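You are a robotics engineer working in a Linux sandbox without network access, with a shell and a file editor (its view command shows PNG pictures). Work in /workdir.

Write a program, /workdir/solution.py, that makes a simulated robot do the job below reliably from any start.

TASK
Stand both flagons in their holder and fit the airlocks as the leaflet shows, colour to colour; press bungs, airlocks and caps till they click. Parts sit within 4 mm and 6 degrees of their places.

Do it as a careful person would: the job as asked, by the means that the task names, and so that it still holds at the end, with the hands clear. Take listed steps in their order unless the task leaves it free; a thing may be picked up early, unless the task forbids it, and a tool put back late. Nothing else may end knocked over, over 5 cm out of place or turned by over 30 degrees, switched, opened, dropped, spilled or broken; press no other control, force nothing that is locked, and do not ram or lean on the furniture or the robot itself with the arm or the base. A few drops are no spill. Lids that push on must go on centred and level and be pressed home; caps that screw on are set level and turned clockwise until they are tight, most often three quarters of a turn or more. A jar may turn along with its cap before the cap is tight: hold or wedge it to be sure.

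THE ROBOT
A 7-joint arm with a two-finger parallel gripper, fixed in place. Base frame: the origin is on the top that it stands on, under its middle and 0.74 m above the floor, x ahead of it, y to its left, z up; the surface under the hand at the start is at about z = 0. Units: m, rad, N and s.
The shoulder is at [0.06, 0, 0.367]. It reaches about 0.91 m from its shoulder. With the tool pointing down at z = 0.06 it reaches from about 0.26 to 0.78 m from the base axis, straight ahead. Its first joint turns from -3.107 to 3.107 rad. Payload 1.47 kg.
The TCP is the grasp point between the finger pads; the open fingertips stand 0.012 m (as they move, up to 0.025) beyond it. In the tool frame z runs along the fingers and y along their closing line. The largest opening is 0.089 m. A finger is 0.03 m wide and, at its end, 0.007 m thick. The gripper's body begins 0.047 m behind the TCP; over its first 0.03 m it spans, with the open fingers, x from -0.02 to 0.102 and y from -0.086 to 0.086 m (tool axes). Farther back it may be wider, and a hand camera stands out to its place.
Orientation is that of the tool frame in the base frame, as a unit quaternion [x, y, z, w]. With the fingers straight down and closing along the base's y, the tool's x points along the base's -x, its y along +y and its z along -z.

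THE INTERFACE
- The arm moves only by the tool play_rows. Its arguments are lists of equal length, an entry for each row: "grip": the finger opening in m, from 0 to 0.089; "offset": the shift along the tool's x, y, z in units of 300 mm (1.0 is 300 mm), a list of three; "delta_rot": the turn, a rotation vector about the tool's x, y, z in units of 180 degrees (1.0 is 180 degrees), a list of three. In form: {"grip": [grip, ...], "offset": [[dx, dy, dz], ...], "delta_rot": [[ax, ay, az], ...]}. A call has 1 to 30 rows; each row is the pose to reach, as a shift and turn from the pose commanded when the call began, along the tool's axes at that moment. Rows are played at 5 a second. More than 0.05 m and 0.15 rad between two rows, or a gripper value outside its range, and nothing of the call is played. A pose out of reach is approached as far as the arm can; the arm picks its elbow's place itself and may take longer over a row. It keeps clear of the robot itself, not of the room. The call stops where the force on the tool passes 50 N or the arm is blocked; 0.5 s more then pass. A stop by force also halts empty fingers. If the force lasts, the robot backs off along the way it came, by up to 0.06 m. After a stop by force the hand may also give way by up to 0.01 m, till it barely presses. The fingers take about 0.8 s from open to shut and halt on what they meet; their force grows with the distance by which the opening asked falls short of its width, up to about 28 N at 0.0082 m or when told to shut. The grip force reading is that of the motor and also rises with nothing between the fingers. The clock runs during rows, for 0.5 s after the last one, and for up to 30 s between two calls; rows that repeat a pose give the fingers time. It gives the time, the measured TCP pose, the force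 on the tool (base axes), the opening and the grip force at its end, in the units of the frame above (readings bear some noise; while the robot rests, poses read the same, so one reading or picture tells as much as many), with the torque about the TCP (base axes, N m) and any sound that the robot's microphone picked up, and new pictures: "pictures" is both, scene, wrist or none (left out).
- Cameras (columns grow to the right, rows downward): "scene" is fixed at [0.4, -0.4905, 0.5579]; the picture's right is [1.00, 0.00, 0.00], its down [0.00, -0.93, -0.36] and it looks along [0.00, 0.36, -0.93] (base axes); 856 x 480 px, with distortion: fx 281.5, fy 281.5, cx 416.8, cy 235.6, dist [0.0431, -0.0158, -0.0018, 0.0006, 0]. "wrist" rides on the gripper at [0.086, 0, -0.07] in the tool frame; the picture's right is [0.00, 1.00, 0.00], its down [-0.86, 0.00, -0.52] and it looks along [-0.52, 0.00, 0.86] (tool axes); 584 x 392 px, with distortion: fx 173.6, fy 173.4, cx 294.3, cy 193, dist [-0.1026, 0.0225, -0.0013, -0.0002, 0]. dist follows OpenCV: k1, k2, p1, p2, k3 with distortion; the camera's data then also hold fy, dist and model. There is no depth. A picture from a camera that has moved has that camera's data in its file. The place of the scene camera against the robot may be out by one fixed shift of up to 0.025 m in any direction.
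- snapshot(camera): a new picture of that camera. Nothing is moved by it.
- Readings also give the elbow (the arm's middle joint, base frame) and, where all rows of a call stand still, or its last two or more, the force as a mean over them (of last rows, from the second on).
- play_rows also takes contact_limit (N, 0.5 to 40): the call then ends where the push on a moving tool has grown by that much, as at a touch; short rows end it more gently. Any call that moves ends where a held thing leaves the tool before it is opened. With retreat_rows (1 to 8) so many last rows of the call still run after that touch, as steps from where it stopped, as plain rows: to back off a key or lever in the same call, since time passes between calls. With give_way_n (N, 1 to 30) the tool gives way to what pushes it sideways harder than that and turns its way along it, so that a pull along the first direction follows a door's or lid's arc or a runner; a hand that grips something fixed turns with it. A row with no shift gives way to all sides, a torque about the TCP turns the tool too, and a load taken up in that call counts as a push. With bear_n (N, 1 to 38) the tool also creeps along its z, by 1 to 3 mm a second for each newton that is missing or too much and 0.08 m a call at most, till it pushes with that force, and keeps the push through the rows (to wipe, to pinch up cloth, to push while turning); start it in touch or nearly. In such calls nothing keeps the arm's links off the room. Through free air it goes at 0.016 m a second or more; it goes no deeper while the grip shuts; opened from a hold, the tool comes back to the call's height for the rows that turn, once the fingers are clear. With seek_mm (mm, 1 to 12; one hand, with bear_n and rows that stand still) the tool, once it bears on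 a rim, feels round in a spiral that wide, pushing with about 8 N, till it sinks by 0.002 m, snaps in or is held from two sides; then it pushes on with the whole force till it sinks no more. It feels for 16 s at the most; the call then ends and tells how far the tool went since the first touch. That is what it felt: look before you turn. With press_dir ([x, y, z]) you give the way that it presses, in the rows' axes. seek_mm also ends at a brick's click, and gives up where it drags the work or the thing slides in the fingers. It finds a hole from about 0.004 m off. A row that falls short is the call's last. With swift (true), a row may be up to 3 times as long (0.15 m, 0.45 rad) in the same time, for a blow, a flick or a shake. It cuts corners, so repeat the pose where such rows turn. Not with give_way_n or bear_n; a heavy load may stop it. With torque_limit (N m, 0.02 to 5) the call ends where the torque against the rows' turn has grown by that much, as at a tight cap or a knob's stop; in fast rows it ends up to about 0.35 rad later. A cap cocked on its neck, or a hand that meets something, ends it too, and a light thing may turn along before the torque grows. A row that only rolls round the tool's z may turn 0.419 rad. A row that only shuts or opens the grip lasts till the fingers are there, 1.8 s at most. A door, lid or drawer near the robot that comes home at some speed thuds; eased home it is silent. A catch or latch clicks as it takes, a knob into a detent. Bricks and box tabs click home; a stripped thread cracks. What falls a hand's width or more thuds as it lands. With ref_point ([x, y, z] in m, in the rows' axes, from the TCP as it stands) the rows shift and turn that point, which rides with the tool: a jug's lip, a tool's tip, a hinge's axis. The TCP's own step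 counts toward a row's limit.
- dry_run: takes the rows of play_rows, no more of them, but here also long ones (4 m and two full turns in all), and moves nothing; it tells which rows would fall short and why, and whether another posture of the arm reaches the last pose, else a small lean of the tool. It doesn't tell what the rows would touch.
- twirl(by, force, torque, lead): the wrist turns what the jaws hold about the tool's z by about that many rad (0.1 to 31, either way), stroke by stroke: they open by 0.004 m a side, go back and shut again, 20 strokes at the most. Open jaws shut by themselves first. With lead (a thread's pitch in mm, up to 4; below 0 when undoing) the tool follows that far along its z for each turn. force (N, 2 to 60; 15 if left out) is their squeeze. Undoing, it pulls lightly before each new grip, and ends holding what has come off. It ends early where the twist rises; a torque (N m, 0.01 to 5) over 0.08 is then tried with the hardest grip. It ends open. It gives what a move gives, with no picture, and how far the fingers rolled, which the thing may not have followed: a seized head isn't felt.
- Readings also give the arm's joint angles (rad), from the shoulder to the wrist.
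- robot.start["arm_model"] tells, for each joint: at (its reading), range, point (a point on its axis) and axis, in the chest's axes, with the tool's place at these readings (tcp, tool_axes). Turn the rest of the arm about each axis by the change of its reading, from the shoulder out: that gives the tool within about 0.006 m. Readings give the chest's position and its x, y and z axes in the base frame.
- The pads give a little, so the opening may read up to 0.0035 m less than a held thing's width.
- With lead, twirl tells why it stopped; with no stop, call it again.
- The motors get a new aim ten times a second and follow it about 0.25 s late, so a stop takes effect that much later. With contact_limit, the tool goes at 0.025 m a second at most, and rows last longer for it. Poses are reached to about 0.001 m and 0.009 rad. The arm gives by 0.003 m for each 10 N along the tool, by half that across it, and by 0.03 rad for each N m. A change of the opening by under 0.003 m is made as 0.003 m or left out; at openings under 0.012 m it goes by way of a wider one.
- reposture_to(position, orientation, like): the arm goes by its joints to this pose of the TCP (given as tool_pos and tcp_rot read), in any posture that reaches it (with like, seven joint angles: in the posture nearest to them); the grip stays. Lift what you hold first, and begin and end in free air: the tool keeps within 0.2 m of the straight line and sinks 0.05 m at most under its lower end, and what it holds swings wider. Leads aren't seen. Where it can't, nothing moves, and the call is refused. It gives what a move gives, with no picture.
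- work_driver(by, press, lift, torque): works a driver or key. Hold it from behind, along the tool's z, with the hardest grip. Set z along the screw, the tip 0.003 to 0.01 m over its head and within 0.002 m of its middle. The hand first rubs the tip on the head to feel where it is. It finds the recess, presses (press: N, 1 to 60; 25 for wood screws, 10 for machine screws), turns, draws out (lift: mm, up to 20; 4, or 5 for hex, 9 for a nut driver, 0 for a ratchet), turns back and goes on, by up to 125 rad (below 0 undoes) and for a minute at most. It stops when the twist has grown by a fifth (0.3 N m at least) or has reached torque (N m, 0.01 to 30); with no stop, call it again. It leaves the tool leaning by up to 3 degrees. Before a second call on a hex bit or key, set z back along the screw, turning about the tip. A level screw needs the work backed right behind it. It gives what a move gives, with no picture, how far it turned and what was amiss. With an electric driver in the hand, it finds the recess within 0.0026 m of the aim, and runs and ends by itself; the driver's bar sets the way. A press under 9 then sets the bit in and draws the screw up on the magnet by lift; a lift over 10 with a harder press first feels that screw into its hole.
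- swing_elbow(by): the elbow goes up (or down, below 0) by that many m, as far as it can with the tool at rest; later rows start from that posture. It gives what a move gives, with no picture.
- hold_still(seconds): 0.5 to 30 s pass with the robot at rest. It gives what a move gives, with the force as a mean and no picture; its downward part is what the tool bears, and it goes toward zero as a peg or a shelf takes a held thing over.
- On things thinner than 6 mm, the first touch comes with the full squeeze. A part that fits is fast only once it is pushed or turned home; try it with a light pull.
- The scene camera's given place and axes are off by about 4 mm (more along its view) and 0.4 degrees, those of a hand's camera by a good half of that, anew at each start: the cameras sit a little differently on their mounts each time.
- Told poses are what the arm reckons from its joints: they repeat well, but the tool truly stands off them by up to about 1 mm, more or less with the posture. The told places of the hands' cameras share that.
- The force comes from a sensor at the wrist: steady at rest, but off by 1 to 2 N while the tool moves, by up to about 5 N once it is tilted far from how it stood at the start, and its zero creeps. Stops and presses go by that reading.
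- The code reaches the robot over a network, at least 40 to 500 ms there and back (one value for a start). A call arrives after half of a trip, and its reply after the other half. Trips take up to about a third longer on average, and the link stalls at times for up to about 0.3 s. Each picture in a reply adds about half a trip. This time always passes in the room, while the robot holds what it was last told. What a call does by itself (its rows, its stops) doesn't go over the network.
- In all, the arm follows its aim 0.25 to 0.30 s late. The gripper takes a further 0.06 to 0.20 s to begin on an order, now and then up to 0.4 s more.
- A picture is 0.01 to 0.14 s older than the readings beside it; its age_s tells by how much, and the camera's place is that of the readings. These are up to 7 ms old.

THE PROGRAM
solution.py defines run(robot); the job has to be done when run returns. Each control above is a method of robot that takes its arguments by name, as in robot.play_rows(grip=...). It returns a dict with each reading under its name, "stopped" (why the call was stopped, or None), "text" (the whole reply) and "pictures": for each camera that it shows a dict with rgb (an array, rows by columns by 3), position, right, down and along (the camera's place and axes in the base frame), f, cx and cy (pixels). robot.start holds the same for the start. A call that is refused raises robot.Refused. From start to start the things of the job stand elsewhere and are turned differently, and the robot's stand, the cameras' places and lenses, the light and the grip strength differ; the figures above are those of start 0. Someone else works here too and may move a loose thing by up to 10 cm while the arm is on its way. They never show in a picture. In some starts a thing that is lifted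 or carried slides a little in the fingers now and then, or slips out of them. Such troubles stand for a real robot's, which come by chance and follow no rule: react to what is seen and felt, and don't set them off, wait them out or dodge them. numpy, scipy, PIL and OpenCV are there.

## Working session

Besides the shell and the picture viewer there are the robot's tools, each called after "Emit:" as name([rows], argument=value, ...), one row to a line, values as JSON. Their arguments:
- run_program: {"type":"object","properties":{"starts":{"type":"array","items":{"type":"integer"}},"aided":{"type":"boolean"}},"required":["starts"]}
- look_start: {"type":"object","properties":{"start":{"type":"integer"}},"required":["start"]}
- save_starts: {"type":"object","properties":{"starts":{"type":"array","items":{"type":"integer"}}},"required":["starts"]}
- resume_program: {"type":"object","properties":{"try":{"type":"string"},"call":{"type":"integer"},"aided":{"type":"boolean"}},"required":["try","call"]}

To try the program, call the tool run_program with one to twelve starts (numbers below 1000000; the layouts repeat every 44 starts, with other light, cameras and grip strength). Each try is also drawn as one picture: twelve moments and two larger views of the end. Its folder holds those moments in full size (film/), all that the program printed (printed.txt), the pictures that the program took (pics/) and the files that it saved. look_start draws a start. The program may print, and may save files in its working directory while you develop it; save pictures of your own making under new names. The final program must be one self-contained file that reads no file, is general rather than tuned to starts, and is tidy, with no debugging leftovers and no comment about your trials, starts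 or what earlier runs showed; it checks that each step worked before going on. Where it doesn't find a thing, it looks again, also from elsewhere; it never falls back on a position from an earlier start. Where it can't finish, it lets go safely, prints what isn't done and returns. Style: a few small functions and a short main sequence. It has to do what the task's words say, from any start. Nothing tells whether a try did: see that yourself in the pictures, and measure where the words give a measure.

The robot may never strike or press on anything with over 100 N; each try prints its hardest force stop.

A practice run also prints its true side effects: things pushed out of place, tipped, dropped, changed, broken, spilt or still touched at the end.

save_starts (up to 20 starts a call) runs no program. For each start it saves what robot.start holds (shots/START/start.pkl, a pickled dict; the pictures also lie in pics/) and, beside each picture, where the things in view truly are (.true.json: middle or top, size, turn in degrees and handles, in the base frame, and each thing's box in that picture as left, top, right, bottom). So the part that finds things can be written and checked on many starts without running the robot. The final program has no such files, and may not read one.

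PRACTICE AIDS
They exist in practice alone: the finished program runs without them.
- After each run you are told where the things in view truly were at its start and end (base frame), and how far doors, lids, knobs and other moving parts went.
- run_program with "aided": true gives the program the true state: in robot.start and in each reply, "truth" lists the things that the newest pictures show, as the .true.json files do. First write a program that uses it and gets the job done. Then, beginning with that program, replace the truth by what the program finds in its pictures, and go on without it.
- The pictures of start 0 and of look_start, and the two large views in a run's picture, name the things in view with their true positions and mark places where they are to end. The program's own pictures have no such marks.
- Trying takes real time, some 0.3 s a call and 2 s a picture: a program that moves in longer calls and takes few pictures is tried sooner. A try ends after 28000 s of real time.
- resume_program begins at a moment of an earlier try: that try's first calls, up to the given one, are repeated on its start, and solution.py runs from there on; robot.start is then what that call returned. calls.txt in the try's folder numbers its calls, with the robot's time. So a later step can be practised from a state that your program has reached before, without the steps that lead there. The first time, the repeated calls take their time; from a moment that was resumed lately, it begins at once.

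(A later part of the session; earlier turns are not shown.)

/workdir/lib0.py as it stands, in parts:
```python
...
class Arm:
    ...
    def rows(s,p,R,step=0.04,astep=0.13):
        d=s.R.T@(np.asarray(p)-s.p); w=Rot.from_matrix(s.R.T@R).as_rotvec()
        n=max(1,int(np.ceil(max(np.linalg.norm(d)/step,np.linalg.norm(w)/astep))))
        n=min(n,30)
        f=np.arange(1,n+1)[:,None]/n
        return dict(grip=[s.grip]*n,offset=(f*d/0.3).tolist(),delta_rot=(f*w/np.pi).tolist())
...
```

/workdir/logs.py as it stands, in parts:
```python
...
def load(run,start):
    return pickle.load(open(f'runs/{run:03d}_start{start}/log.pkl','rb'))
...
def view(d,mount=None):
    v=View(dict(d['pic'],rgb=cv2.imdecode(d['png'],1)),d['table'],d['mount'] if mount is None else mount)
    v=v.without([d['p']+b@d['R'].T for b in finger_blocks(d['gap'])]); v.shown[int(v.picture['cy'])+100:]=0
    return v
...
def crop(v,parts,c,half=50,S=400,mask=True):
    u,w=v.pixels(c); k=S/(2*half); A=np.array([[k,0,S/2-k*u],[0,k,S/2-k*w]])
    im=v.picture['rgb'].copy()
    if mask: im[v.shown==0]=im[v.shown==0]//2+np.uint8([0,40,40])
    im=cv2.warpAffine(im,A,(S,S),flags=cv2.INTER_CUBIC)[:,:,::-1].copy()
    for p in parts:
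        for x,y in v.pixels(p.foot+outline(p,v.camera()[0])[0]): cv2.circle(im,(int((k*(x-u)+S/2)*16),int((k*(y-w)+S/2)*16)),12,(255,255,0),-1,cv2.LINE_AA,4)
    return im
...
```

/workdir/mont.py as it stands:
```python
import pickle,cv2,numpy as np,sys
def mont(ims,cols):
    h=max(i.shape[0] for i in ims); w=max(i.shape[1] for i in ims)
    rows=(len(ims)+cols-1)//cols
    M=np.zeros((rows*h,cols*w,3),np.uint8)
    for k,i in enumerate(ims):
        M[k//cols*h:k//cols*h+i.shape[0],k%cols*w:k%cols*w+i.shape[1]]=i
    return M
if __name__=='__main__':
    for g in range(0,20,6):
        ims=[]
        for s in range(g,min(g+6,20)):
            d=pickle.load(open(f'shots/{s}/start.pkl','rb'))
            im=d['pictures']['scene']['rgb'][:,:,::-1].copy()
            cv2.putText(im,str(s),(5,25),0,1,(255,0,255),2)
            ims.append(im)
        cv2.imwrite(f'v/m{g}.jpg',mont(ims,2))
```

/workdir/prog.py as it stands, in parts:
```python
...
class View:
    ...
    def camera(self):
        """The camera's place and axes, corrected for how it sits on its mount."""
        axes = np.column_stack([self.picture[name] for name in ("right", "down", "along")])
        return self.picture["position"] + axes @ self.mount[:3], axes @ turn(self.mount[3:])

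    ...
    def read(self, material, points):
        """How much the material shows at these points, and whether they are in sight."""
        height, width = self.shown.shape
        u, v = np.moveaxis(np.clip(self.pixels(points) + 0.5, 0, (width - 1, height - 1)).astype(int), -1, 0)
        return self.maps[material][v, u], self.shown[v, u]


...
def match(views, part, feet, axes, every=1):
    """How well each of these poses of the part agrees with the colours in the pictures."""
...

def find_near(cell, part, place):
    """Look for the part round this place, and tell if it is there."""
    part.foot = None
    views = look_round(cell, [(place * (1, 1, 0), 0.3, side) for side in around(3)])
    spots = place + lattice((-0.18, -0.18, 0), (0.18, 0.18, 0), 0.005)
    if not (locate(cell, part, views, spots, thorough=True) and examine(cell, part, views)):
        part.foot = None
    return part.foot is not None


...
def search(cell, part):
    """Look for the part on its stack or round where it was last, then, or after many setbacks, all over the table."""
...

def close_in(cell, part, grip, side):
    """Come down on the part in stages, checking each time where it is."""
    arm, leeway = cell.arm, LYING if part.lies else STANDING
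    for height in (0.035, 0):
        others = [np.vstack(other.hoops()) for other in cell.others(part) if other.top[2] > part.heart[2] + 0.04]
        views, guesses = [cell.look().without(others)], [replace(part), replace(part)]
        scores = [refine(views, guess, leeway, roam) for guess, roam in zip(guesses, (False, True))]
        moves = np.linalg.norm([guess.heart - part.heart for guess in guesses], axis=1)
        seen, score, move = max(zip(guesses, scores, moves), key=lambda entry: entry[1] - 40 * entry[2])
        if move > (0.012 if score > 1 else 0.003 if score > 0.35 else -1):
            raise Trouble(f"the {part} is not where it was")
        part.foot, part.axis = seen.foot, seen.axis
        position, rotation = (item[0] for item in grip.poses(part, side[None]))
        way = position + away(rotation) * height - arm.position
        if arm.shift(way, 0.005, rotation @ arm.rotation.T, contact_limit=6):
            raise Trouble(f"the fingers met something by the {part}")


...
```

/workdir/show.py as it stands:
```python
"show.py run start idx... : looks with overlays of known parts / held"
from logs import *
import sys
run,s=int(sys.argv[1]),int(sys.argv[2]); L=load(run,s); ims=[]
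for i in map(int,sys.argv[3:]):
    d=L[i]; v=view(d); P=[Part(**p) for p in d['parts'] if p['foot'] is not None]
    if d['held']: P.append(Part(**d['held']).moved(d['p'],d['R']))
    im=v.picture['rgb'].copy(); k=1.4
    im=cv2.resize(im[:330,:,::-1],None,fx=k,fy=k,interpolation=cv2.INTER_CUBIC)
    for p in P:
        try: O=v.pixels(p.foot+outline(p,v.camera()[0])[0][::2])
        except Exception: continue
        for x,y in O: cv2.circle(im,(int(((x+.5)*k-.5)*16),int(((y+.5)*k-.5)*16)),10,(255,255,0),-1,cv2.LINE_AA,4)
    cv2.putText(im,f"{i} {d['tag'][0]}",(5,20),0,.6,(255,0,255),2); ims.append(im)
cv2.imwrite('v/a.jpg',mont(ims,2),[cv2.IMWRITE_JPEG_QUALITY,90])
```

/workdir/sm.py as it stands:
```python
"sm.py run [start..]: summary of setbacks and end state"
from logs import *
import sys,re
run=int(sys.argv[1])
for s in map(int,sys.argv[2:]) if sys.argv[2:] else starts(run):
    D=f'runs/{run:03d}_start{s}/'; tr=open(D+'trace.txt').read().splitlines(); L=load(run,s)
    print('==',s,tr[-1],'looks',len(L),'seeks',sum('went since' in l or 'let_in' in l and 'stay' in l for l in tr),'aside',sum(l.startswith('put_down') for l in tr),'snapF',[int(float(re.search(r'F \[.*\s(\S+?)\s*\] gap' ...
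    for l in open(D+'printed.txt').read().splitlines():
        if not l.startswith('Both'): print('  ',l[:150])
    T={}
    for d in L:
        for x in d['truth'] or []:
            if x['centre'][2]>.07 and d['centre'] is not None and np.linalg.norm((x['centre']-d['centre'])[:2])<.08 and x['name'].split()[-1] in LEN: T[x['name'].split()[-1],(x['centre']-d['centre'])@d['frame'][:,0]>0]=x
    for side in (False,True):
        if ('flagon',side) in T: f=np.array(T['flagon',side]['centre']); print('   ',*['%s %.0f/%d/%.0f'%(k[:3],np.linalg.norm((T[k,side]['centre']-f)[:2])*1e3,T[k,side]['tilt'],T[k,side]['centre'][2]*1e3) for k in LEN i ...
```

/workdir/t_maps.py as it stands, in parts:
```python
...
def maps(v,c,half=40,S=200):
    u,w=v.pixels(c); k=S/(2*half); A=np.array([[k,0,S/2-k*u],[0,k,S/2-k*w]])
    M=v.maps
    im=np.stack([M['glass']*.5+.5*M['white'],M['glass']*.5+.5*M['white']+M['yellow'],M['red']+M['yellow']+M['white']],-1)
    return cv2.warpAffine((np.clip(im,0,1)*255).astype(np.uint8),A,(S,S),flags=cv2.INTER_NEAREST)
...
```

```bash
cd /workdir && cat t16.py; cat logs.py; python3 sm.py 42 92461 | cut -c1-160; grep -n "pick red bell" -A400 runs/042_start92461/trace.txt | grep -v "reposture\|LOOK\|hollow\|lightness" | cut -c1-140 | head -70
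```

```text
from logs import *
import sys
L=load(42,92461); I=[i for i,d in enumerate(L) if len(d['done'])==7 and d['tag'][2]=='overview'][:8]
cell,L=cell_at(42,92461,I[0]); V=[view(L[i]) for i in I]
p=Part('bell','red',np.array([.510,-.328,.011]),UP); print(I)
cv2.imwrite('v/a.jpg',mont([crop(v,[],p.foot,40,170) for v in V],8))
print([x for d in L[I[0]:] for x in d['truth'] or [] if 'bell' in x['name'] and x['centre'][2]<.1][:1])
import pickle,glob,cv2,numpy as np
import prog
from prog import *
from mont import mont
np.set_printoptions(precision=3,suppress=True,linewidth=200)
def load(run,start):
    return pickle.load(open(f'runs/{run:03d}_start{start}/log.pkl','rb'))
def starts(run): return sorted(int(f.split('start')[1].split('/')[0]) for f in glob.glob(f'runs/{run:03d}_start*/log.pkl'))
def view(d,mount=None):
    v=View(dict(d['pic'],rgb=cv2.imdecode(d['png'],1)),d['table'],d['mount'] if mount is None else mount)
    v=v.without([d['p']+b@d['R'].T for b in finger_blocks(d['gap'])]); v.shown[int(v.picture['cy'])+100:]=0
    return v
LEN=dict(flagon=.135,bung=.027,airlock=.074,bell=.032,cap=.011)
def truths(L):
    T={}
    for d in L:
        t=d['truth'] or []; t=t.get('things',t) if isinstance(t,dict) else t
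        for x in t:
            n=x['name']; k=n.split()[-1]; c='red' if n[0]=='r' else 'yellow'
            T[(k,c if k!='bell' else tuple(x['centre']))]=x
    return T
def true_of(T,p):
    c=p.at(LEN[p.kind]/2); X=[x for (k,col),x in T.items() if k==p.kind and (k=='bell' or col==p.colour)]
    if not X: return None,np.full(3,np.nan)
    x=min(X,key=lambda x:np.linalg.norm(c-x['centre'])); return x,(c-x['centre'])*1e3
def crop(v,parts,c,half=50,S=400,mask=True):
    u,w=v.pixels(c); k=S/(2*half); A=np.array([[k,0,S/2-k*u],[0,k,S/2-k*w]])
    im=v.picture['rgb'].copy()
    if mask: im[v.shown==0]=im[v.shown==0]//2+np.uint8([0,40,40])
    im=cv2.warpAffine(im,A,(S,S),flags=cv2.INTER_CUBIC)[:,:,::-1].copy()
    for p in parts:
        for x,y in v.pixels(p.foot+outline(p,v.camera()[0])[0]): cv2.circle(im,(int((k*(x-u)+S/2)*16),int((k*(y-w)+S/2)*16)),12,(255,255,0),-1,cv2.LINE_AA,4)
    return im
def rings_of(d):
    return [Part('ring',c,d['centre']+d['frame']@[s*.062,0,.012],UP) for c,s in zip(COLOURS,(-1,1))]
def cell_at(run,s,i):
    from fake import Fake
    L=load(run,s); d=L[i]; r=Fake(s%44); cell=Cell(r); r.arm=cell.arm; cell.table=d['table']; cell.mount=d['mount']
    cell.set_holder(*rings_of(d)); cell.parts=[Part(**p) for p in d['parts']]; cell.done=[cell.parts[k] for k in d['done']]
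    for k,x in d['furniture'].items():
        if 'tree' in x: o=Clutter.__new__(Clutter); o.tree=x['tree']
        else: o=Box(**x)
        cell.furniture[k]=o
    cell.held=d['held'] and Part(**d['held'])
    r.r=dict(r.r,tool_pos=d['p'],tcp_rot=Rotation.from_matrix(d['R']).as_quat(),finger_gap=d['gap'],**{'joint angles':d['q']}); cell.arm.reply=r.r
    return cell,L
== 92461 real 2430 cpu 360 looks 192 seeks 6 aside 3 snapF [17, 28, 23, 19]
   Setback: the red flagon is not where it was.
   Setback: the red flagon did not come up (stopped in row 5: the held thing left the tool; the commanded pose is now the measured one).
   Setback: the red flagon is not where it was.
   Setback: the red flagon did not go in.
   Setback: the arm was stopped on its way (the held thing left the tool; the commanded pose is now the measured one).
   Setback: the yellow bell does not sit in its place.
   Setback: the arm was stopped on its way (the held thing left the tool; the commanded pose is now the measured one).
   Setback: the red bell is not in sight.
   Setback: the red bell is not in sight.
   Setback: the red bell is not in sight.
   Setback: the red bell is not where it was.
   Setback: the red bell is not in sight.
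   Setback: the red bell is not in sight.
   Setback: the red bell is not in sight.
   Stopped after too many setbacks. Not done: red bell, yellow cap, red cap
    fla 0/0/80 bun 0/0/147 air 0/0/177 bel 2/0/196
    fla 0/0/80 bun 0/0/147 air 0/0/177
775:pick red bell ok
779-!! insert the arm was stopped on its way (the held thing left the tool; the commanded pose is now the measured one)
780-!! fit the arm was stopped on its way (the held thing left the tool; the commanded pose is now the measured one)
781-  452 shift let_go p [ 438.2 -172.9  347.9] F [ 0.2 -0.2  0. ] gap 0.0 
782-  453 stay grip p [ 438.2 -172.9  347.6] F [ 0.1 -0.2 -0.2] gap 3.8 
783-  454 stay grip p [ 438.2 -172.9  347.6] F [ 0.  -0.3 -0.2] gap 14.1 
784-  455 shift release p [ 438.2 -173.5  397.1] F [-0.1 -0.2 -0.2] gap 14.1 
797-refine red bell n3 0.3 foot [ 513.4 -322.9   -0. ] tilt 0.0 err [3.4 5.1 5. ] truetilt 90
798-refine red bell n3 0.5 foot [ 340.9 -243.4   -0. ] tilt 0.0 err [-169.1   84.6    5. ] truetilt 90
799-refine red bell n3 0.1 foot [ 581.4 -235.8   -0. ] tilt 0.0 err [71.4 92.2  5. ] truetilt 90
800-refine red bell n3 0.6 foot [ 519.7 -313.3    4.5] tilt 86.7 err [ 4.4 -0.3 -5.6] truetilt 90
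801-refine red bell n3 0.6 foot [ 358.3 -244.2   13.9] tilt 107.6 err [-166.8   85.6   -1.9] truetilt 90
802-refine red bell n3 0.8 foot [ 504.9 -309.    26.1] tilt 85.9 err [-7.1  3.2 16.3] truetilt 90
803-refine red bell n3 0.6 foot [ 365.5 -251.2   41.7] tilt 102.1 err [-159.8   80.1   27.3] truetilt 90
804-refine red bell n3 0.1 foot [ 567.6 -238.4   -5.5] tilt 83.3 err [ 73.4  88.  -14.7] truetilt 90
805-refine red bell n3 0.3 foot [ 513.4 -322.9   -0. ] tilt 0.0 err [3.4 5.1 5. ] truetilt 90
806-refine red bell n3 0.3 foot [ 336.9 -243.9   12. ] tilt 0.0 err [-173.1   84.1   17. ] truetilt 90
807-refine red bell n3 0.2 foot [ 488.4 -315.1   34. ] tilt 0.0 err [-21.6  12.9  39. ] truetilt 90
808-refine red bell n3 0.2 foot [ 488.3 -315.1   34. ] tilt 0.0 err [-21.7  12.9  39. ] truetilt 90
809-refine red bell n3 0.1 foot [ 581.4 -235.8   -0. ] tilt 0.0 err [71.4 92.2  5. ] truetilt 90
810-refine red bell n3 0.4 foot [ 508.4 -320.9   42. ] tilt 180.0 err [-1.6  7.1 15. ] truetilt 90
811-refine red bell n3 0.4 foot [ 333.6 -243.5   30. ] tilt 180.0 err [-176.4   84.5    3. ] truetilt 90
812-refine red bell n3 0.4 foot [ 350.4 -246.4   64. ] tilt 180.0 err [-159.6   81.6   37. ] truetilt 90
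813-refine red bell n3 0.2 foot [ 493.1 -316.4   64. ] tilt 180.0 err [-16.9  11.6  37. ] truetilt 90
814-refine red bell n3 0.2 foot [ 499.  -317.8   64. ] tilt 180.0 err [-11.   10.2  37. ] truetilt 90
815-refine red bell n3 0.0 foot [ 593.4 -229.2   42. ] tilt 180.0 err [83.4 98.8 15. ] truetilt 90
843-refine red bell n8 1.0 foot [ 825.1 -372.6   21. ] tilt 77.6 err [313.  -29.1  13.4] truetilt 90
844-refine red bell n8 1.0 foot [ 825.1 -372.6   21. ] tilt 77.6 err [313.  -29.1  13.4] truetilt 90
857-refine red bell n3 0.5 foot [ 840.9 -196.3   -0. ] tilt 0.0 err [330.9 131.7   5. ] truetilt 90
858-refine red bell n3 0.4 foot [ 829.5 -361.4   -0. ] tilt 0.0 err [319.5 -33.4   5. ] truetilt 90
859-refine red bell n3 0.4 foot [ 840.9 -196.3    0. ] tilt 0.0 err [330.9 131.7   5. ] truetilt 90
860-refine red bell n3 0.4 foot [ 841.3 -215.7    0. ] tilt 0.0 err [331.3 112.3   5. ] truetilt 90
861-refine red bell n3 0.3 foot [ 829.4 -361.4   -0. ] tilt 0.0 err [319.4 -33.4   5. ] truetilt 90
862-refine red bell n3 0.3 foot [ 842.  -259.5    0. ] tilt 0.0 err [332.   68.5   5. ] truetilt 90
863-refine red bell n3 0.2 foot [ 844.1 -225.2   -0. ] tilt 0.0 err [334.1 102.8   5. ] truetilt 90
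864-refine red bell n3 0.2 foot [ 869.8 -261.5   -0. ] tilt 0.0 err [359.8  66.5   5. ] truetilt 90
865-refine red bell n3 0.6 foot [ 832.4 -198.5   13.2] tilt 83.2 err [338.2 130.7   4.1] truetilt 90
866-refine red bell n3 0.6 foot [ 845.7 -364.5   21.8] tilt 84.3 err [320.3 -32.5  12.4] truetilt 90
867-refine red bell n3 0.8 foot [ 824.2 -216.8   20.7] tilt 79.7 err [312.4 126.8  12.6] truetilt 90
868-refine red bell n3 0.7 foot [ 856.7 -374.5   15.6] tilt 90.5 err [331.1 -42.8   4.5] truetilt 90
869-refine red bell n3 0.7 foot [ 831.1 -240.8    8.3] tilt 89.6 err [320.8  71.2  -2.6] truetilt 90
870-refine red bell n3 0.5 foot [ 855.7 -272.    25.8] tilt 89.9 err [344.7  72.   14.8] truetilt 90
871-refine red bell n3 0.4 foot [ 831.7 -243.4   14.3] tilt 78.5 err [317.6  99.7   6.5] truetilt 90
872-refine red bell n3 0.5 foot [ 827.  -195.9   12. ] tilt 0.0 err [317.  132.1  17. ] truetilt 90
873-refine red bell n3 0.4 foot [ 829.5 -361.4   -0. ] tilt 0.0 err [319.5 -33.4   5. ] truetilt 90
874-refine red bell n3 0.5 foot [ 840.9 -196.3    0. ] tilt 0.0 err [330.9 131.7   5. ] truetilt 90
875-refine red bell n3 0.4 foot [ 820. -343.   12.] tilt 0.0 err [310. -15.  17.] truetilt 90
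876-refine red bell n3 0.2 foot [ 814.1 -195.4   34. ] tilt 0.0 err [ 289.1   44.6 -146. ] truetilt 0
877-refine red bell n3 0.5 foot [ 827.  -195.9   12. ] tilt 0.0 err [317.  132.1  17. ] truetilt 90
878-refine red bell n3 0.2 foot [ 799.9 -256.4   34. ] tilt 0.0 err [289.9  71.6  39. ] truetilt 90
879-refine red bell n3 0.2 foot [ 826.1 -266.4   12. ] tilt 0.0 err [316.1  61.6  17. ] truetilt 90
880-refine red bell n3 0.3 foot [ 829.6 -361.4   30. ] tilt 180.0 err [319.6 -33.4   3. ] truetilt 90
881-refine red bell n3 0.3 foot [ 825.6 -243.1   42. ] tilt 180.0 err [315.6  84.9  15. ] truetilt 90
882-refine red bell n3 0.3 foot [ 670.  -501.1   64. ] tilt 180.0 err [ 160.  -173.1   37. ] truetilt 90
883-refine red bell n3 0.3 foot [ 827.1 -195.9   42. ] tilt 180.0 err [317.1 132.1  15. ] truetilt 90
884-refine red bell n3 0.3 foot [ 819.5 -342.4   42. ] tilt 180.0 err [309.5 -14.4  15. ] truetilt 90
885-refine red bell n3 0.2 foot [ 800.4 -256.2   64. ] tilt 180.0 err [290.4  71.8  37. ] truetilt 90
886-refine red bell n3 0.2 foot [ 844.2 -226.6   30. ] tilt 180.0 err [334.2 101.4   3. ] truetilt 90
887-refine red bell n3 0.3 foot [ 826.3 -266.1   42. ] tilt 180.0 err [316.3  61.9  15. ] truetilt 90
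888-refine red bell n3 0.2 foot [ 842.2 -370.9   30. ] tilt 180.0 err [332.2 -42.9   3. ] truetilt 90
889-!! search the red bell is not in sight
890-  507 shift let_go p [ 695.4 -409.5  210.2] F [-0.2 -0.1 -0.4] gap 14.1 
904-refine red bell n3 0.3 foot [ 398.2 -248.1  182.7] tilt 1.1 err [-126.5   -7.9    2.7] truetilt 0
905-refine red bell n3 0.3 foot [ 397.1 -243.8  187.5] tilt 3.1 err [-128.1   -4.7    7.4] truetilt 0
906-refine red bell n3 0.2 foot [ 400.  -245.6  194.2] tilt 2.5 err [-125.2   -4.9   14.2] truetilt 0
932-refine red bell n8 1.1 foot [ 826.9 -384.5   19.6] tilt 86.8 err [315.9 -40.5   9.5] truetilt 90
933-refine red bell n8 1.0 foot [ 824.2 -370.5   22. ] tilt 80.2 err [312.4 -26.9  13.7] truetilt 90
947-refine red bell n3 0.7 foot [ 586.9 -242.8   -0. ] tilt 0.0 err [76.9 85.2  5. ] truetilt 90
948-refine red bell n3 0.3 foot [ 513.1 -322.4   -0. ] tilt 0.0 err [3.1 5.6 5. ] truetilt 90
949-refine red bell n3 0.3 foot [ 513.7 -314.2   10.5] tilt 93.7 err [-1.7 -1.2 -1.5] truetilt 90
```

```bash
cd /workdir && cat > t17.py <<'E'
from logs import *
import sys
L=load(42,92461); I=[i for i,d in enumerate(L) if len(d['done'])==7]
print([(i,L[i]['tag'][2] if len(L[i]['tag'])>2 else '') for i in I if L[i]['tag'][0]!='look_at' or L[i]['tag'][2]!='overview'][:60])
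c=np.array([.510,-.328,.011]); ims=[]
J=[i for i in I if L[i]['tag'][2] in('find_near','examine') or L[i]['tag'][0]=='close_in']
out=[]
for i in J:
    v=view(L[i])
    if not v.read('white',c[None])[1][0] or np.linalg.norm(v.camera()[0]-c)>.4: continue
    out.append(i)
    a=crop(v,[],c,30,150); v2=copy(v); v2.picture=dict(v.picture,rgb=np.repeat((v.maps['white']*255).astype(np.uint8)[...,None],3,2))
    b=crop(v2,[],c,30,150); cv2.putText(a,str(i),(3,15),0,.5,(255,0,255),1); ims.append(np.vstack([a,b]))
print(out)
cv2.imwrite('v/a.jpg',mont(ims[:22],11))
E
python3 t17.py
```

```text
[(89, 'fetch'), (90, 'fetch'), (91, 'find_near'), (92, 'find_near'), (93, 'find_near'), (102, 'find_near'), (103, 'find_near'), (104, 'find_near'), (105, 'find_on_stack'), (106, 'find_on_stack'), (107, 'find_on_stack'), (116, 'find_near'), (117, 'find_near'), (118, 'find_near'), (119, 'find_on_stack'), (120, 'find_on_stack'), (121, 'find_on_stack'), (130, 'find_near'), (131, 'find_near'), (132, 'find_near'), (133, 'find_on_stack'), (134, 'find_on_stack'), (135, 'find_on_stack'), (144, 'examine'), (145, 'examine'), (146, 'set_aside'), (147, 'set_aside'), (148, 'find_near'), (149, 'find_near'), (150, 'find_near'), (151, 'examine'), (152, 'examine'), (161, 'find_near'), (162, 'find_near'), (163, 'find_near'), (164, 'find_on_stack'), (165, 'find_on_stack'), (166, 'find_on_stack'), (175, 'find_near'), (176, 'find_near'), (177, 'find_near'), (178, 'find_on_stack'), (179, 'find_on_stack'), (180, 'find_on_stack'), (189, 'find_near'), (190, 'find_near'), (191, 'find_near')]
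[91, 92, 93, 102, 116, 117, 118, 144, 145, 146, 147, 148, 149, 150, 152, 161, 162, 163, 176]
```

View /workdir/v/a.jpg

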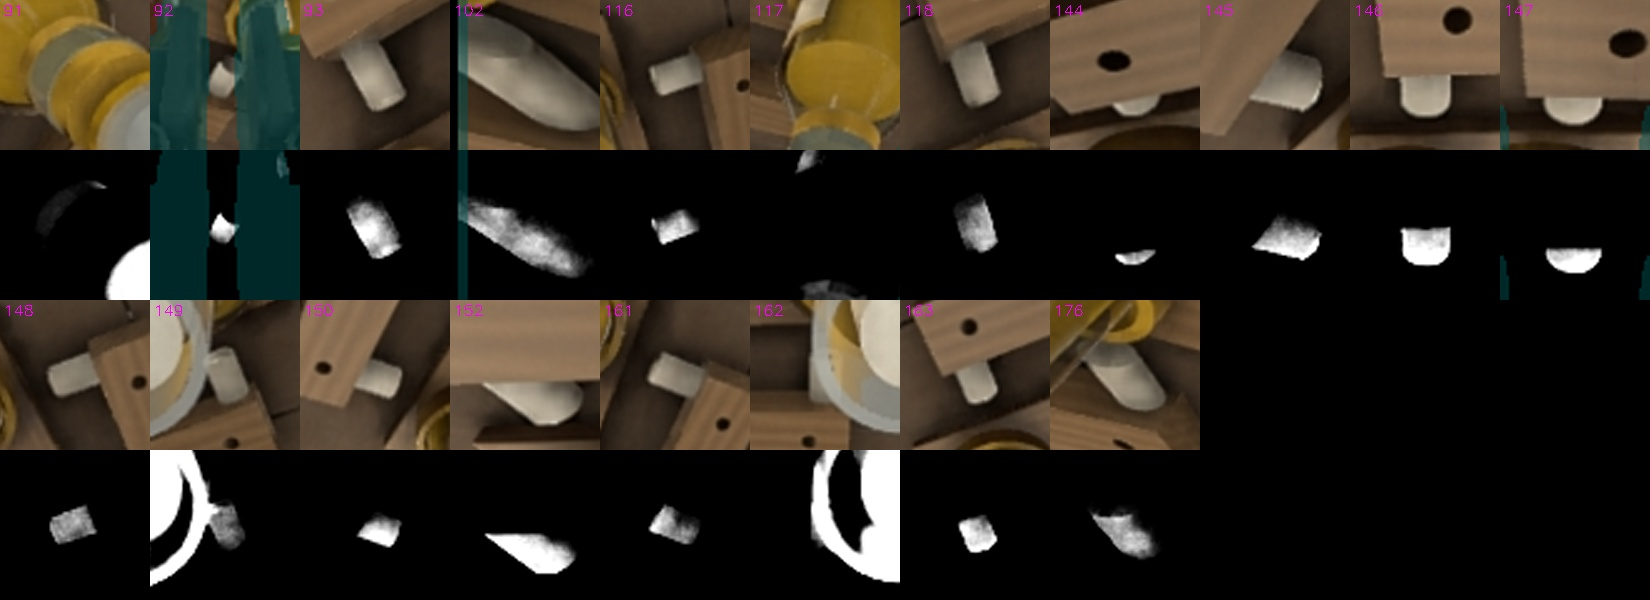

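```bash
cd /workdir; cp -r src src_bak8; python3 show.py 42 652450 37 38; sed -n 333,375p runs/042_start652450/trace.txt | grep -v "reposture\|LOOK" | cut -c1-150 | tail -14; grep -n "choose_grip red airlock" runs/042_start652450/trace.txt
```

```text
choose_grip red airlock lean 45 flip -1 low 0.054 play 0.022 cost 11.3
  215 stay grip p [ 514.9 -335.   209.5] F [ 0.8 -0.3  0.3] gap 56.3 
refine red airlock n1 4.5 foot [ 495.5 -360.6   15.9] tilt 87.9 err [0.7 1.3 0.3] truetilt 90
refine red airlock n1 4.5 foot [ 495.5 -360.6   15.7] tilt 87.7 err [0.7 1.4 0.2] truetilt 90
  219 shift close_in p [ 549.1 -298.5   68.5] F [1.4 0.3 0.9] gap 56.3 
refine red airlock n1 4.5 foot [ 495.1 -360.4   15.8] tilt 87.7 err [0.4 1.5 0.2] truetilt 90
refine red airlock n1 4.5 foot [ 495.1 -360.4   15.7] tilt 87.7 err [0.4 1.5 0.2] truetilt 90
  221 shift close_in p [ 549.3 -299.5   36.7] F [0.1 0.4 6.8] gap 56.8 
  222 stay grip p [ 549.6 -298.2   34.6] F [2.4 1.5 4. ] gap 32.8 
  223 shift pick p [ 548.  -298.8   82.8] F [0.7 0.2 0.4] gap 32.8 
pick red airlock ok
sight_load [ 321.2 -241.2  191.1] [-0.   0.3 57.3] err [-0.9 -2.   2.1] truetilt 3
sight_mouth [ 320.9 -240.8  133. ] err [-1.1  0.2 -0.5] truetilt 0
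  229 shift bring p [ 311.2 -250.   249.5] F [-0.3 -1.   0.1] gap 32.8 
95:choose_grip red airlock lean 45 flip -1 low 0.054 play 0.022 cost 10.5
314:choose_grip red airlock lean 45 flip -1 low 0.054 play 0.022 cost 11.3
315:choose_grip red airlock lean 45 flip -1 low 0.054 play 0.022 cost 11.3
352:choose_grip red airlock lean 45 flip -1 low 0.054 play 0.022 cost 10.8
353:choose_grip red airlock lean 45 flip -1 low 0.054 play 0.022 cost 11.3
```

View /workdir/v/a.jpg

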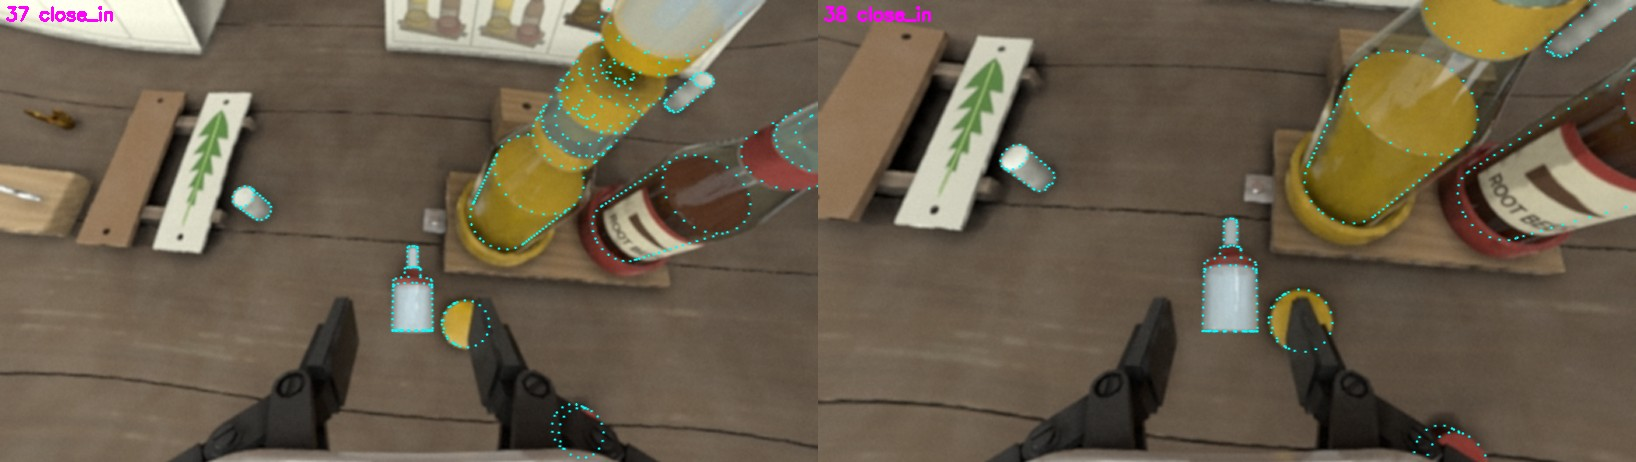

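```bash
cd /workdir && grep -n -B22 -A28 "inspect the red cap does not" runs/042_start879523/trace.txt | grep -v "reposture" | cut -c1-210 | head -52
```

```text
502-LOOK 56 close_in pick
503-refine red cap n1 2.7 foot [ 495.7 -110.     0. ] tilt 0.0 err [-0.3  1.  -0.5] truetilt 0
504-refine red cap n1 2.7 foot [ 495.7 -110.     0. ] tilt 0.0 err [-0.3  1.  -0.5] truetilt 0
505-  320 shift close_in p [ 495.7 -108.4   28.6] F [ 0.1 -0.4  0.1] gap 62.7 
506-  321 stay grip p [ 495.3 -107.9   28.6] F [ 0.2 -0.2  0.1] gap 40.8 
507-  322 shift pick p [ 495.3 -107.6   78.9] F [ 0.1 -0.2 -0.2] gap 39.6 
508-pick red cap ok
511-LOOK 57 insert fit
512-sight_load [ 356.6 -135.5  248.7] [ 0.1  0.  57.3] err [ 92.6 -25.5 232.2] truetilt 22
513-align red airlock 0.60 [ 357.3 -136.1  140. ]
514-sight_mouth [ 357.3 -136.1  140. ] err [-0.7 -1.1  0. ] truetilt 0
515-  326 shift bring p [ 358.6 -135.1  246.6] F [ 0.2 -0.1  0.2] gap 0.0 
516-  327 shift let_in p [ 359.3 -135.3  237.8] F [0.2 0.  0.6] gap 0.0 stopped in row 22: the force on the tool changed by as much as was asked; the commanded pose now lies on the row's line, as far along as t
517-  328 stay grip p [ 359.3 -135.3  237.9] F [ 0.1 -0.1  0.2] gap 0.0 
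518-  329 stay grip p [ 359.2 -135.2  238.2] F [-0.9  0.   1.4] gap 13.5 
519-  330 shift release p [ 358.6 -135.6  287.8] F [0.3 0.1 0.1] gap 14.1 
520-insert red cap ok
522-LOOK 58 inspect press
523-align red cap 0.01 [ 357.4 -135.9  206. ]
524:!! inspect the red cap does not sit in its place
525-!! press the red cap does not sit in its place
526-!! fit the red cap does not sit in its place
527-  333 shift let_go p [ 357.3 -136.1  332.6] F [ 0.   0.  -0.2] gap 14.1 
529-LOOK 59 look_at look_round
532-LOOK 60 look_at look_round
536-LOOK 61 look_at look_round
537-refine red cap n3 0.1 foot [ 364.  -137.   206.3] tilt 0.3 err [ 95.  -67.  205.8] truetilt 180
538-refine red cap n3 0.1 foot [ 364.2 -136.   211.2] tilt 0.6 err [ 95.3 -66.  210.7] truetilt 180
539-refine red cap n3 0.1 foot [ 364.  -137.   217.6] tilt 0.8 err [ 94.9 -67.  217.1] truetilt 180
543-LOOK 62 look_at look_round
545-LOOK 63 look_at look_round
550-LOOK 64 look_at look_round
551-refine red cap n3 2.3 foot [267.3 -70.    0. ] tilt 0.0 err [-1.7 -0.  -0.5] truetilt 180
552-refine red cap n3 2.3 foot [267.3 -70.1  -0. ] tilt 0.0 err [-1.7 -0.1 -0.5] truetilt 180
```

```bash
cd /workdir && grep -n -B22 -A3 "insert the red cap did not go" runs/042_start65638/trace.txt | grep -v "reposture" | cut -c1-260 | head -30
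```

```text
825-refine red cap n1 2.0 foot [ 356.2 -130.8   21.5] tilt 88.2 err [-1.5 -0.   0.7] truetilt 90
826-  474 shift close_in p [ 337.3 -119.7   66.6] F [ 0.1 -0.4  0.1] gap 63.2 
827-LOOK 88 close_in pick
828-refine red cap n1 1.2 foot [ 355.8 -130.8   21.6] tilt 88.2 err [-2.  -0.   0.7] truetilt 90
829-refine red cap n1 1.2 foot [ 355.8 -130.8   21.6] tilt 88.4 err [-2.  -0.1  0.7] truetilt 90
830-  476 shift close_in p [ 336.4 -119.4   31.7] F [ 0.1 -0.3  0.3] gap 63.2 
831-  477 stay grip p [ 336.2 -119.3   31.8] F [ 0.1 -0.3  0.6] gap 40.3 
832-  478 shift pick p [ 336.4 -118.8   81.6] F [ 0.5 -0.8  0.2] gap 40.3 
833-pick red cap ok
838-LOOK 89 insert fit
839-sight_load [452.9 107.5 249.4] [-0.   0.1 57.3] err [-1.1  0.5  0.9] truetilt 2
840-align red airlock 0.17 [454.  108.5 140. ]
841-sight_mouth [452.3 107.5 140. ] err [ 0.3 -1.5  0. ] truetilt 0
842-  484 shift bring p [445.6 114.7 240.6] F [ 0.2 -0.4 -0.1] gap 40.3 
843-  485 shift let_in p [445.7 114.6 238.1] F [ 0.2 -0.5  0.8] gap 40.3 stopped in row 8: the force on the tool changed by as much as was asked; the commanded pose now lies on the row's line, as far along as the tool got
844-  486 stay let_in p [445.8 114.7 238. ] F [ 0.  -0.7  3.1] gap 40.3 
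845-  487 stay let_in p [444.5 116.  232.2] F [-0.4  0.3  2.1] gap 40.3 stopped in row 10: it sank and bears again, or is held from two sides; the commanded pose is now the measured one the tool went since the first touch: [-0.001, 0.0012, -0.0057] stopped in 
846-  488 stay let_in p [441.4 112.  232.6] F [1.  0.8 2.9] gap 40.3  the tool went since the first touch: [-0.0031, -0.0042, 0.0005]
847:!! insert the red cap did not go in
848-!! fit the red cap did not go in
849-  489 shift let_go p [441.2 111.2 281.2] F [ 0.6 -0.3  0.2] gap 40.3 
850-choose_grip red cap lean 60 flip 1 low 0.002 play 0.022 cost 1.4
```

```bash
cd /workdir && cat > t18.py <<'E'
import glob,re,sys,numpy as np
kind=sys.argv[1]; rows=[]
for f in sorted(glob.glob('runs/0[34]*/trace.txt')):
    T=open(f).read().split('\n'); z=None
    for i,l in enumerate(T):
        m=re.match(r'pick (\w+) (\w+) ok',l)
        if m: cur=m.group(2)
        m=re.search(r' p \[\s*(\S+)\s+(\S+)\s+(\S+?)\s*\]',l)
        if m: z=float(m.group(3))
        if l.startswith('sight_load') and 'cur' in dir() and cur==kind:
            off=float(re.search(r'\[\s*(\S+)\s+(\S+)\s+(\S+?)\s*\]',l).group(3))-z; st=[]; j=i
            while j<len(T) and not re.match(r'insert |!! insert',T[j]):
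                m=re.search(r'let_in p \[\s*(\S+)\s+(\S+)\s+(\S+?)\s*\]',T[j])
                if m: st.append(round(float(m.group(3))+off,1))
                j+=1
            rows.append((f[5:].split('/')[0],st,T[j][:40] if j<len(T) else ''))
fin=np.array([r[1][-1] for r in rows if r[1]]); print(len(rows),np.percentile(fin,[0,5,25,50,75,95,100]))
print('stages',np.bincount([len(r[1]) for r in rows]))
print('first stop when caught',np.percentile([r[1][0] for r in rows if len(r[1])>1],[0,5,25,50,75,95,100]))
for r in rows:
    if len(r[1])>3 or r[2].startswith('!!') or (r[1] and r[1][-1]>float(sys.argv[2])) or any(float(sys.argv[2])<x<float(sys.argv[3]) for x in r[1]): print(r)
E
python3 t18.py cap 208.8 212
```

```text
117 [205.4 206.9 207.5 207.8 208.3 209.2 209.9]
stages [ 0 57 46 12  2]
first stop when caught [210.3   212.485 213.075 213.6   214.2   215.    215.4  ]
('030_start10', [214.3, 209.5], 'insert red cap ok')
('030_start12', [214.0, 211.1, 207.9], 'insert red cap ok')
('030_start4', [214.3, 210.6, 208.4], 'insert red cap ok')
('037_start130', [215.0, 209.1], 'insert red cap ok')
('037_start84', [214.2, 210.1, 208.8], 'insert yellow cap ok')
('037_start95', [210.3, 210.2, 210.2, 209.7], '!! insert the red cap did not go in')
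('040_start652225', [209.2], 'insert yellow cap ok')
('040_start652225', [209.1], 'insert red cap ok')
('042_start231063', [214.5, 209.5], 'insert red cap ok')
('042_start65638', [214.2, 209.7], 'insert yellow cap ok')
('042_start65638', [215.4, 215.3, 209.5, 209.9], '!! insert the red cap did not go in')
('042_start879523', [209.2], 'insert red cap ok')
```

```bash
cd /workdir && python3 t18.py bung 138 144; python3 t18.py airlock 146 156; python3 t18.py flagon 17 28; python3 t18.py bell 194 210
```

```text
117 [132.1  132.88 133.9  134.4  135.   136.32 137.3 ]
stages [ 0 80 33  4]
first stop when caught [140.1  140.46 141.1  142.2  143.2  145.38 149.1 ]
('030_start10', [142.5, 135.2], 'insert yellow bung ok')
('030_start12', [140.8, 135.9], 'insert red bung ok')
('030_start5', [140.5, 133.8], 'insert red bung ok')
('030_start6', [143.2, 137.3], 'insert red bung ok')
('030_start8', [141.9, 134.7], 'insert yellow bung ok')
('030_start8', [142.5, 134.9], 'insert red bung ok')
('031_start75', [141.2, 132.8], 'insert yellow bung ok')
('031_start75', [142.1, 134.3], 'insert red bung ok')
('031_start78', [141.1, 134.5], 'insert red bung ok')
('031_start79', [141.2, 133.9], 'insert yellow bung ok')
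('031_start81', [141.0, 133.6], 'insert yellow bung ok')
('031_start81', [143.3, 135.5], 'insert red bung ok')
('031_start82', [140.6, 134.1], 'insert yellow bung ok')
('031_start82', [140.1, 133.7], 'insert red bung ok')
('031_start83', [143.4, 136.6], 'insert yellow bung ok')
('037_start88', [142.3, 134.8], 'insert red bung ok')
('040_start277823', [140.9, 134.3], 'insert yellow bung ok')
('040_start277823', [140.9, 134.5], 'insert red bung ok')
('040_start407069', [143.2, 135.3], 'insert red bung ok')
('040_start549455', [141.0, 133.9], 'insert yellow bung ok')
('040_start570182', [140.3, 133.7], 'insert yellow bung ok')
('040_start580911', [141.7, 134.1], 'insert yellow bung ok')
('040_start652225', [143.9, 142.3, 135.3], 'insert red bung ok')
('040_start914983', [141.5, 134.9], 'insert red bung ok')
('040_start946323', [142.6, 136.0], 'insert red bung ok')
('042_start130', [141.9, 134.5], 'insert yellow bung ok')
('042_start130', [143.5, 135.6], 'insert red bung ok')
('042_start231063', [142.3, 134.1], 'insert red bung ok')
('042_start626994', [142.2, 135.1], 'insert yellow bung ok')
('042_start626994', [142.9, 136.7], 'insert red bung ok')
('042_start652450', [142.2, 137.0], 'insert yellow bung ok')
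('042_start652450', [145.7, 141.8, 134.3], 'insert red bung ok')
('042_start659085', [143.0, 139.8, 134.9], 'insert yellow bung ok')
116 [137.3   139.275 141.2   142.45  143.525 148.075 149.5  ]
stages [ 0 34 21 61]
first stop when caught [149.8   153.925 156.9   158.1   159.175 160.395 162.3  ]
('030_start1', [156.9, 152.0, 141.2], 'insert yellow airlock ok')
('030_start10', [158.1, 150.9, 141.7], 'insert red airlock ok')
('030_start14', [155.7, 153.6, 139.2], 'insert yellow airlock ok')
('030_start14', [157.5, 149.5], 'insert red airlock ok')
('030_start18', [156.4, 152.6, 141.6], 'insert yellow airlock ok')
('030_start18', [157.7, 147.8], 'insert red airlock ok')
('030_start5', [159.0, 146.9], 'insert red airlock ok')
('030_start6', [156.2, 155.7, 140.2], 'insert yellow airlock ok')
('031_start75', [155.6, 154.2, 139.3], 'insert red airlock ok')
('031_start76', [157.8, 147.6], 'insert red airlock ok')
('031_start77', [160.0, 152.6, 142.9], 'insert yellow airlock ok')
('031_start80', [157.6, 149.2], 'insert red airlock ok')
('031_start81', [157.1, 151.1, 142.5], 'insert red airlock ok')
('031_start82', [159.8, 149.0], 'insert yellow airlock ok')
('031_start83', [157.9, 146.3], 'insert yellow airlock ok')
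('031_start83', [155.4, 148.0], 'insert red airlock ok')
('037_start115', [155.8, 154.9, 140.0], 'insert red airlock ok')
('037_start130', [153.9, 139.7], 'insert yellow airlock ok')
('037_start130', [157.9, 152.2, 143.2], 'insert red airlock ok')
('037_start87', [158.1, 146.7], 'insert yellow airlock ok')
('037_start87', [156.9, 150.3, 141.5], 'insert red airlock ok')
('037_start88', [159.0, 155.2, 142.8], 'insert yellow airlock ok')
('037_start95', [153.0, 138.1], 'insert yellow airlock ok')
('039_start981870', [150.3, 137.3], 'insert yellow airlock ok')
('039_start981870', [159.1, 151.0, 143.4], 'insert red airlock ok')
('040_start3298', [155.4, 154.9, 139.8], 'insert yellow airlock ok')
('040_start407069', [157.4, 147.1], 'insert red airlock ok')
('040_start493748', [158.8, 154.3, 142.5], 'insert red airlock ok')
('040_start570182', [149.8, 146.2], 'insert red airlock ok')
('040_start914983', [158.6, 151.1, 143.0], 'insert yellow airlock ok')
('042_start231063', [155.3, 150.0, 140.4], 'insert yellow airlock ok')
('042_start246057', [153.9, 152.8, 138.9], 'insert red airlock ok')
('042_start286602', [154.7, 149.8, 138.8], 'insert yellow airlock ok')
('042_start286602', [157.6, 149.9, 142.1], 'insert red airlock ok')
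('042_start626994', [155.3, 151.0, 140.3], 'insert yellow airlock ok')
('042_start652450', [158.6, 155.8, 143.4], 'insert red airlock ok')
('042_start65638', [154.4, 149.1], 'insert yellow airlock ok')
('042_start65638', [155.6, 152.7, 139.4], 'insert red airlock ok')
('042_start659085', [159.1, 154.3, 143.4], 'insert red airlock ok')
('042_start79156', [156.6, 148.3], 'insert yellow airlock ok')
('042_start92461', [159.5, 149.9, 144.6], 'insert yellow airlock ok')
('042_start92461', [160.1, 149.1], 'insert red airlock ok')
123 [10.6  11.3  12.05 12.5  13.15 18.18 36.8 ]
stages [ 0 87 23 10  3]
first stop when caught [21.8   22.25  22.975 24.05  26.525 28.525 35.8  ]
('030_start1', [22.3, 11.3], 'insert red flagon ok')
('030_start10', [27.9, 27.8, 13.4], 'insert red flagon ok')
('030_start11', [24.0, 20.8], 'insert red flagon ok')
('030_start14', [27.2, 27.2, 11.7], 'insert red flagon ok')
('030_start21', [24.8, 13.3], 'insert yellow flagon ok')
('030_start21', [24.4, 13.1], 'insert red flagon ok')
('030_start8', [24.4, 16.9], 'insert yellow flagon ok')
('031_start70', [23.1, 16.3], 'insert red flagon ok')
('031_start75', [27.6, 18.3], 'insert yellow flagon ok')
('031_start76', [24.8, 24.4, 13.3], 'insert red flagon ok')
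('031_start77', [23.0, 17.3], 'insert red flagon ok')
('031_start78', [26.9, 26.8, 13.0], 'insert yellow flagon ok')
('031_start78', [22.9, 11.5], 'insert red flagon ok')
('031_start79', [22.6, 12.0], 'insert yellow flagon ok')
('031_start81', [23.7, 12.2], 'insert red flagon ok')
('031_start83', [22.7, 16.9], 'insert red flagon ok')
('037_start111', [26.3, 23.6, 11.8], 'insert yellow flagon ok')
('037_start115', [23.7, 18.0], 'insert red flagon ok')
('037_start118', [22.5, 12.1], 'insert yellow flagon ok')
('037_start130', [22.9, 12.2], 'insert red flagon ok')
('037_start84', [22.9, 11.6], 'insert red flagon ok')
('039_start981870', [29.2, 29.1, 29.3, 24.8], '!! insert the red flagon did not go in')
('040_start3298', [28.3, 27.4, 15.9], 'insert yellow flagon ok')
('040_start3298', [22.1, 13.7], 'insert red flagon ok')
('040_start493748', [23.0, 12.3], 'insert red flagon ok')
('040_start549455', [35.8, 35.7, 35.8, 36.8], '!! insert the yellow flagon did not go i')
('040_start549455', [23.0, 11.1], 'insert red flagon ok')
('040_start570182', [24.7, 24.3, 12.1], 'insert yellow flagon ok')
('040_start570182', [23.3, 12.4], 'insert red flagon ok')
('040_start580911', [26.9, 25.6, 12.2], 'insert yellow flagon ok')
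('040_start652225', [18.2], 'insert red flagon ok')
('040_start914983', [24.1, 22.0, 12.7], 'insert yellow flagon ok')
('040_start946323', [23.1, 13.4], 'insert yellow flagon ok')
('040_start946323', [25.5, 14.2], 'insert red flagon ok')
('042_start626994', [26.4, 26.6, 14.6], 'insert yellow flagon ok')
('042_start65638', [21.8, 19.0], 'insert yellow flagon ok')
('042_start92461', [28.3, 28.1, 27.8, 23.6], '!! insert the red flagon did not go in')
116 [189.5  189.87 190.4  190.8  191.35 192.03 192.6 ]
stages [  1 115]Traceback (most recent call last):
  File "/workdir/t18.py", line 19, in <module>
    print('first stop when caught',np.percentile([r[1][0] for r in rows if len(r[1])>1],[0,5,25,50,75,95,100]))
                                   ~~~~~~~~~~~~~^^^^^^^^^^^^^^^^^^^^^^^^^^^^^^^^^^^^^^^^^^^^^^^^^^^^^^^^^^^^^^
    return _quantile_unchecked(
        a, q, axis, out, overwrite_input, method, keepdims, weights)
    return _ureduce(a,
                    func=_quantile_ureduce_func,
    ...<5 lines>...
                    overwrite_input=overwrite_input,
                    method=method)
    r = func(a, **kwargs)
    result = _quantile(arr,
                       quantiles=q,
    ...<2 lines>...
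                       out=out,
                       weights=wgt)
    slices_having_nans = np.isnan(arr[-1, ...])
                                  ~~~^^^^^^^^^
IndexError: index -1 is out of bounds for axis 0 with size 0
```

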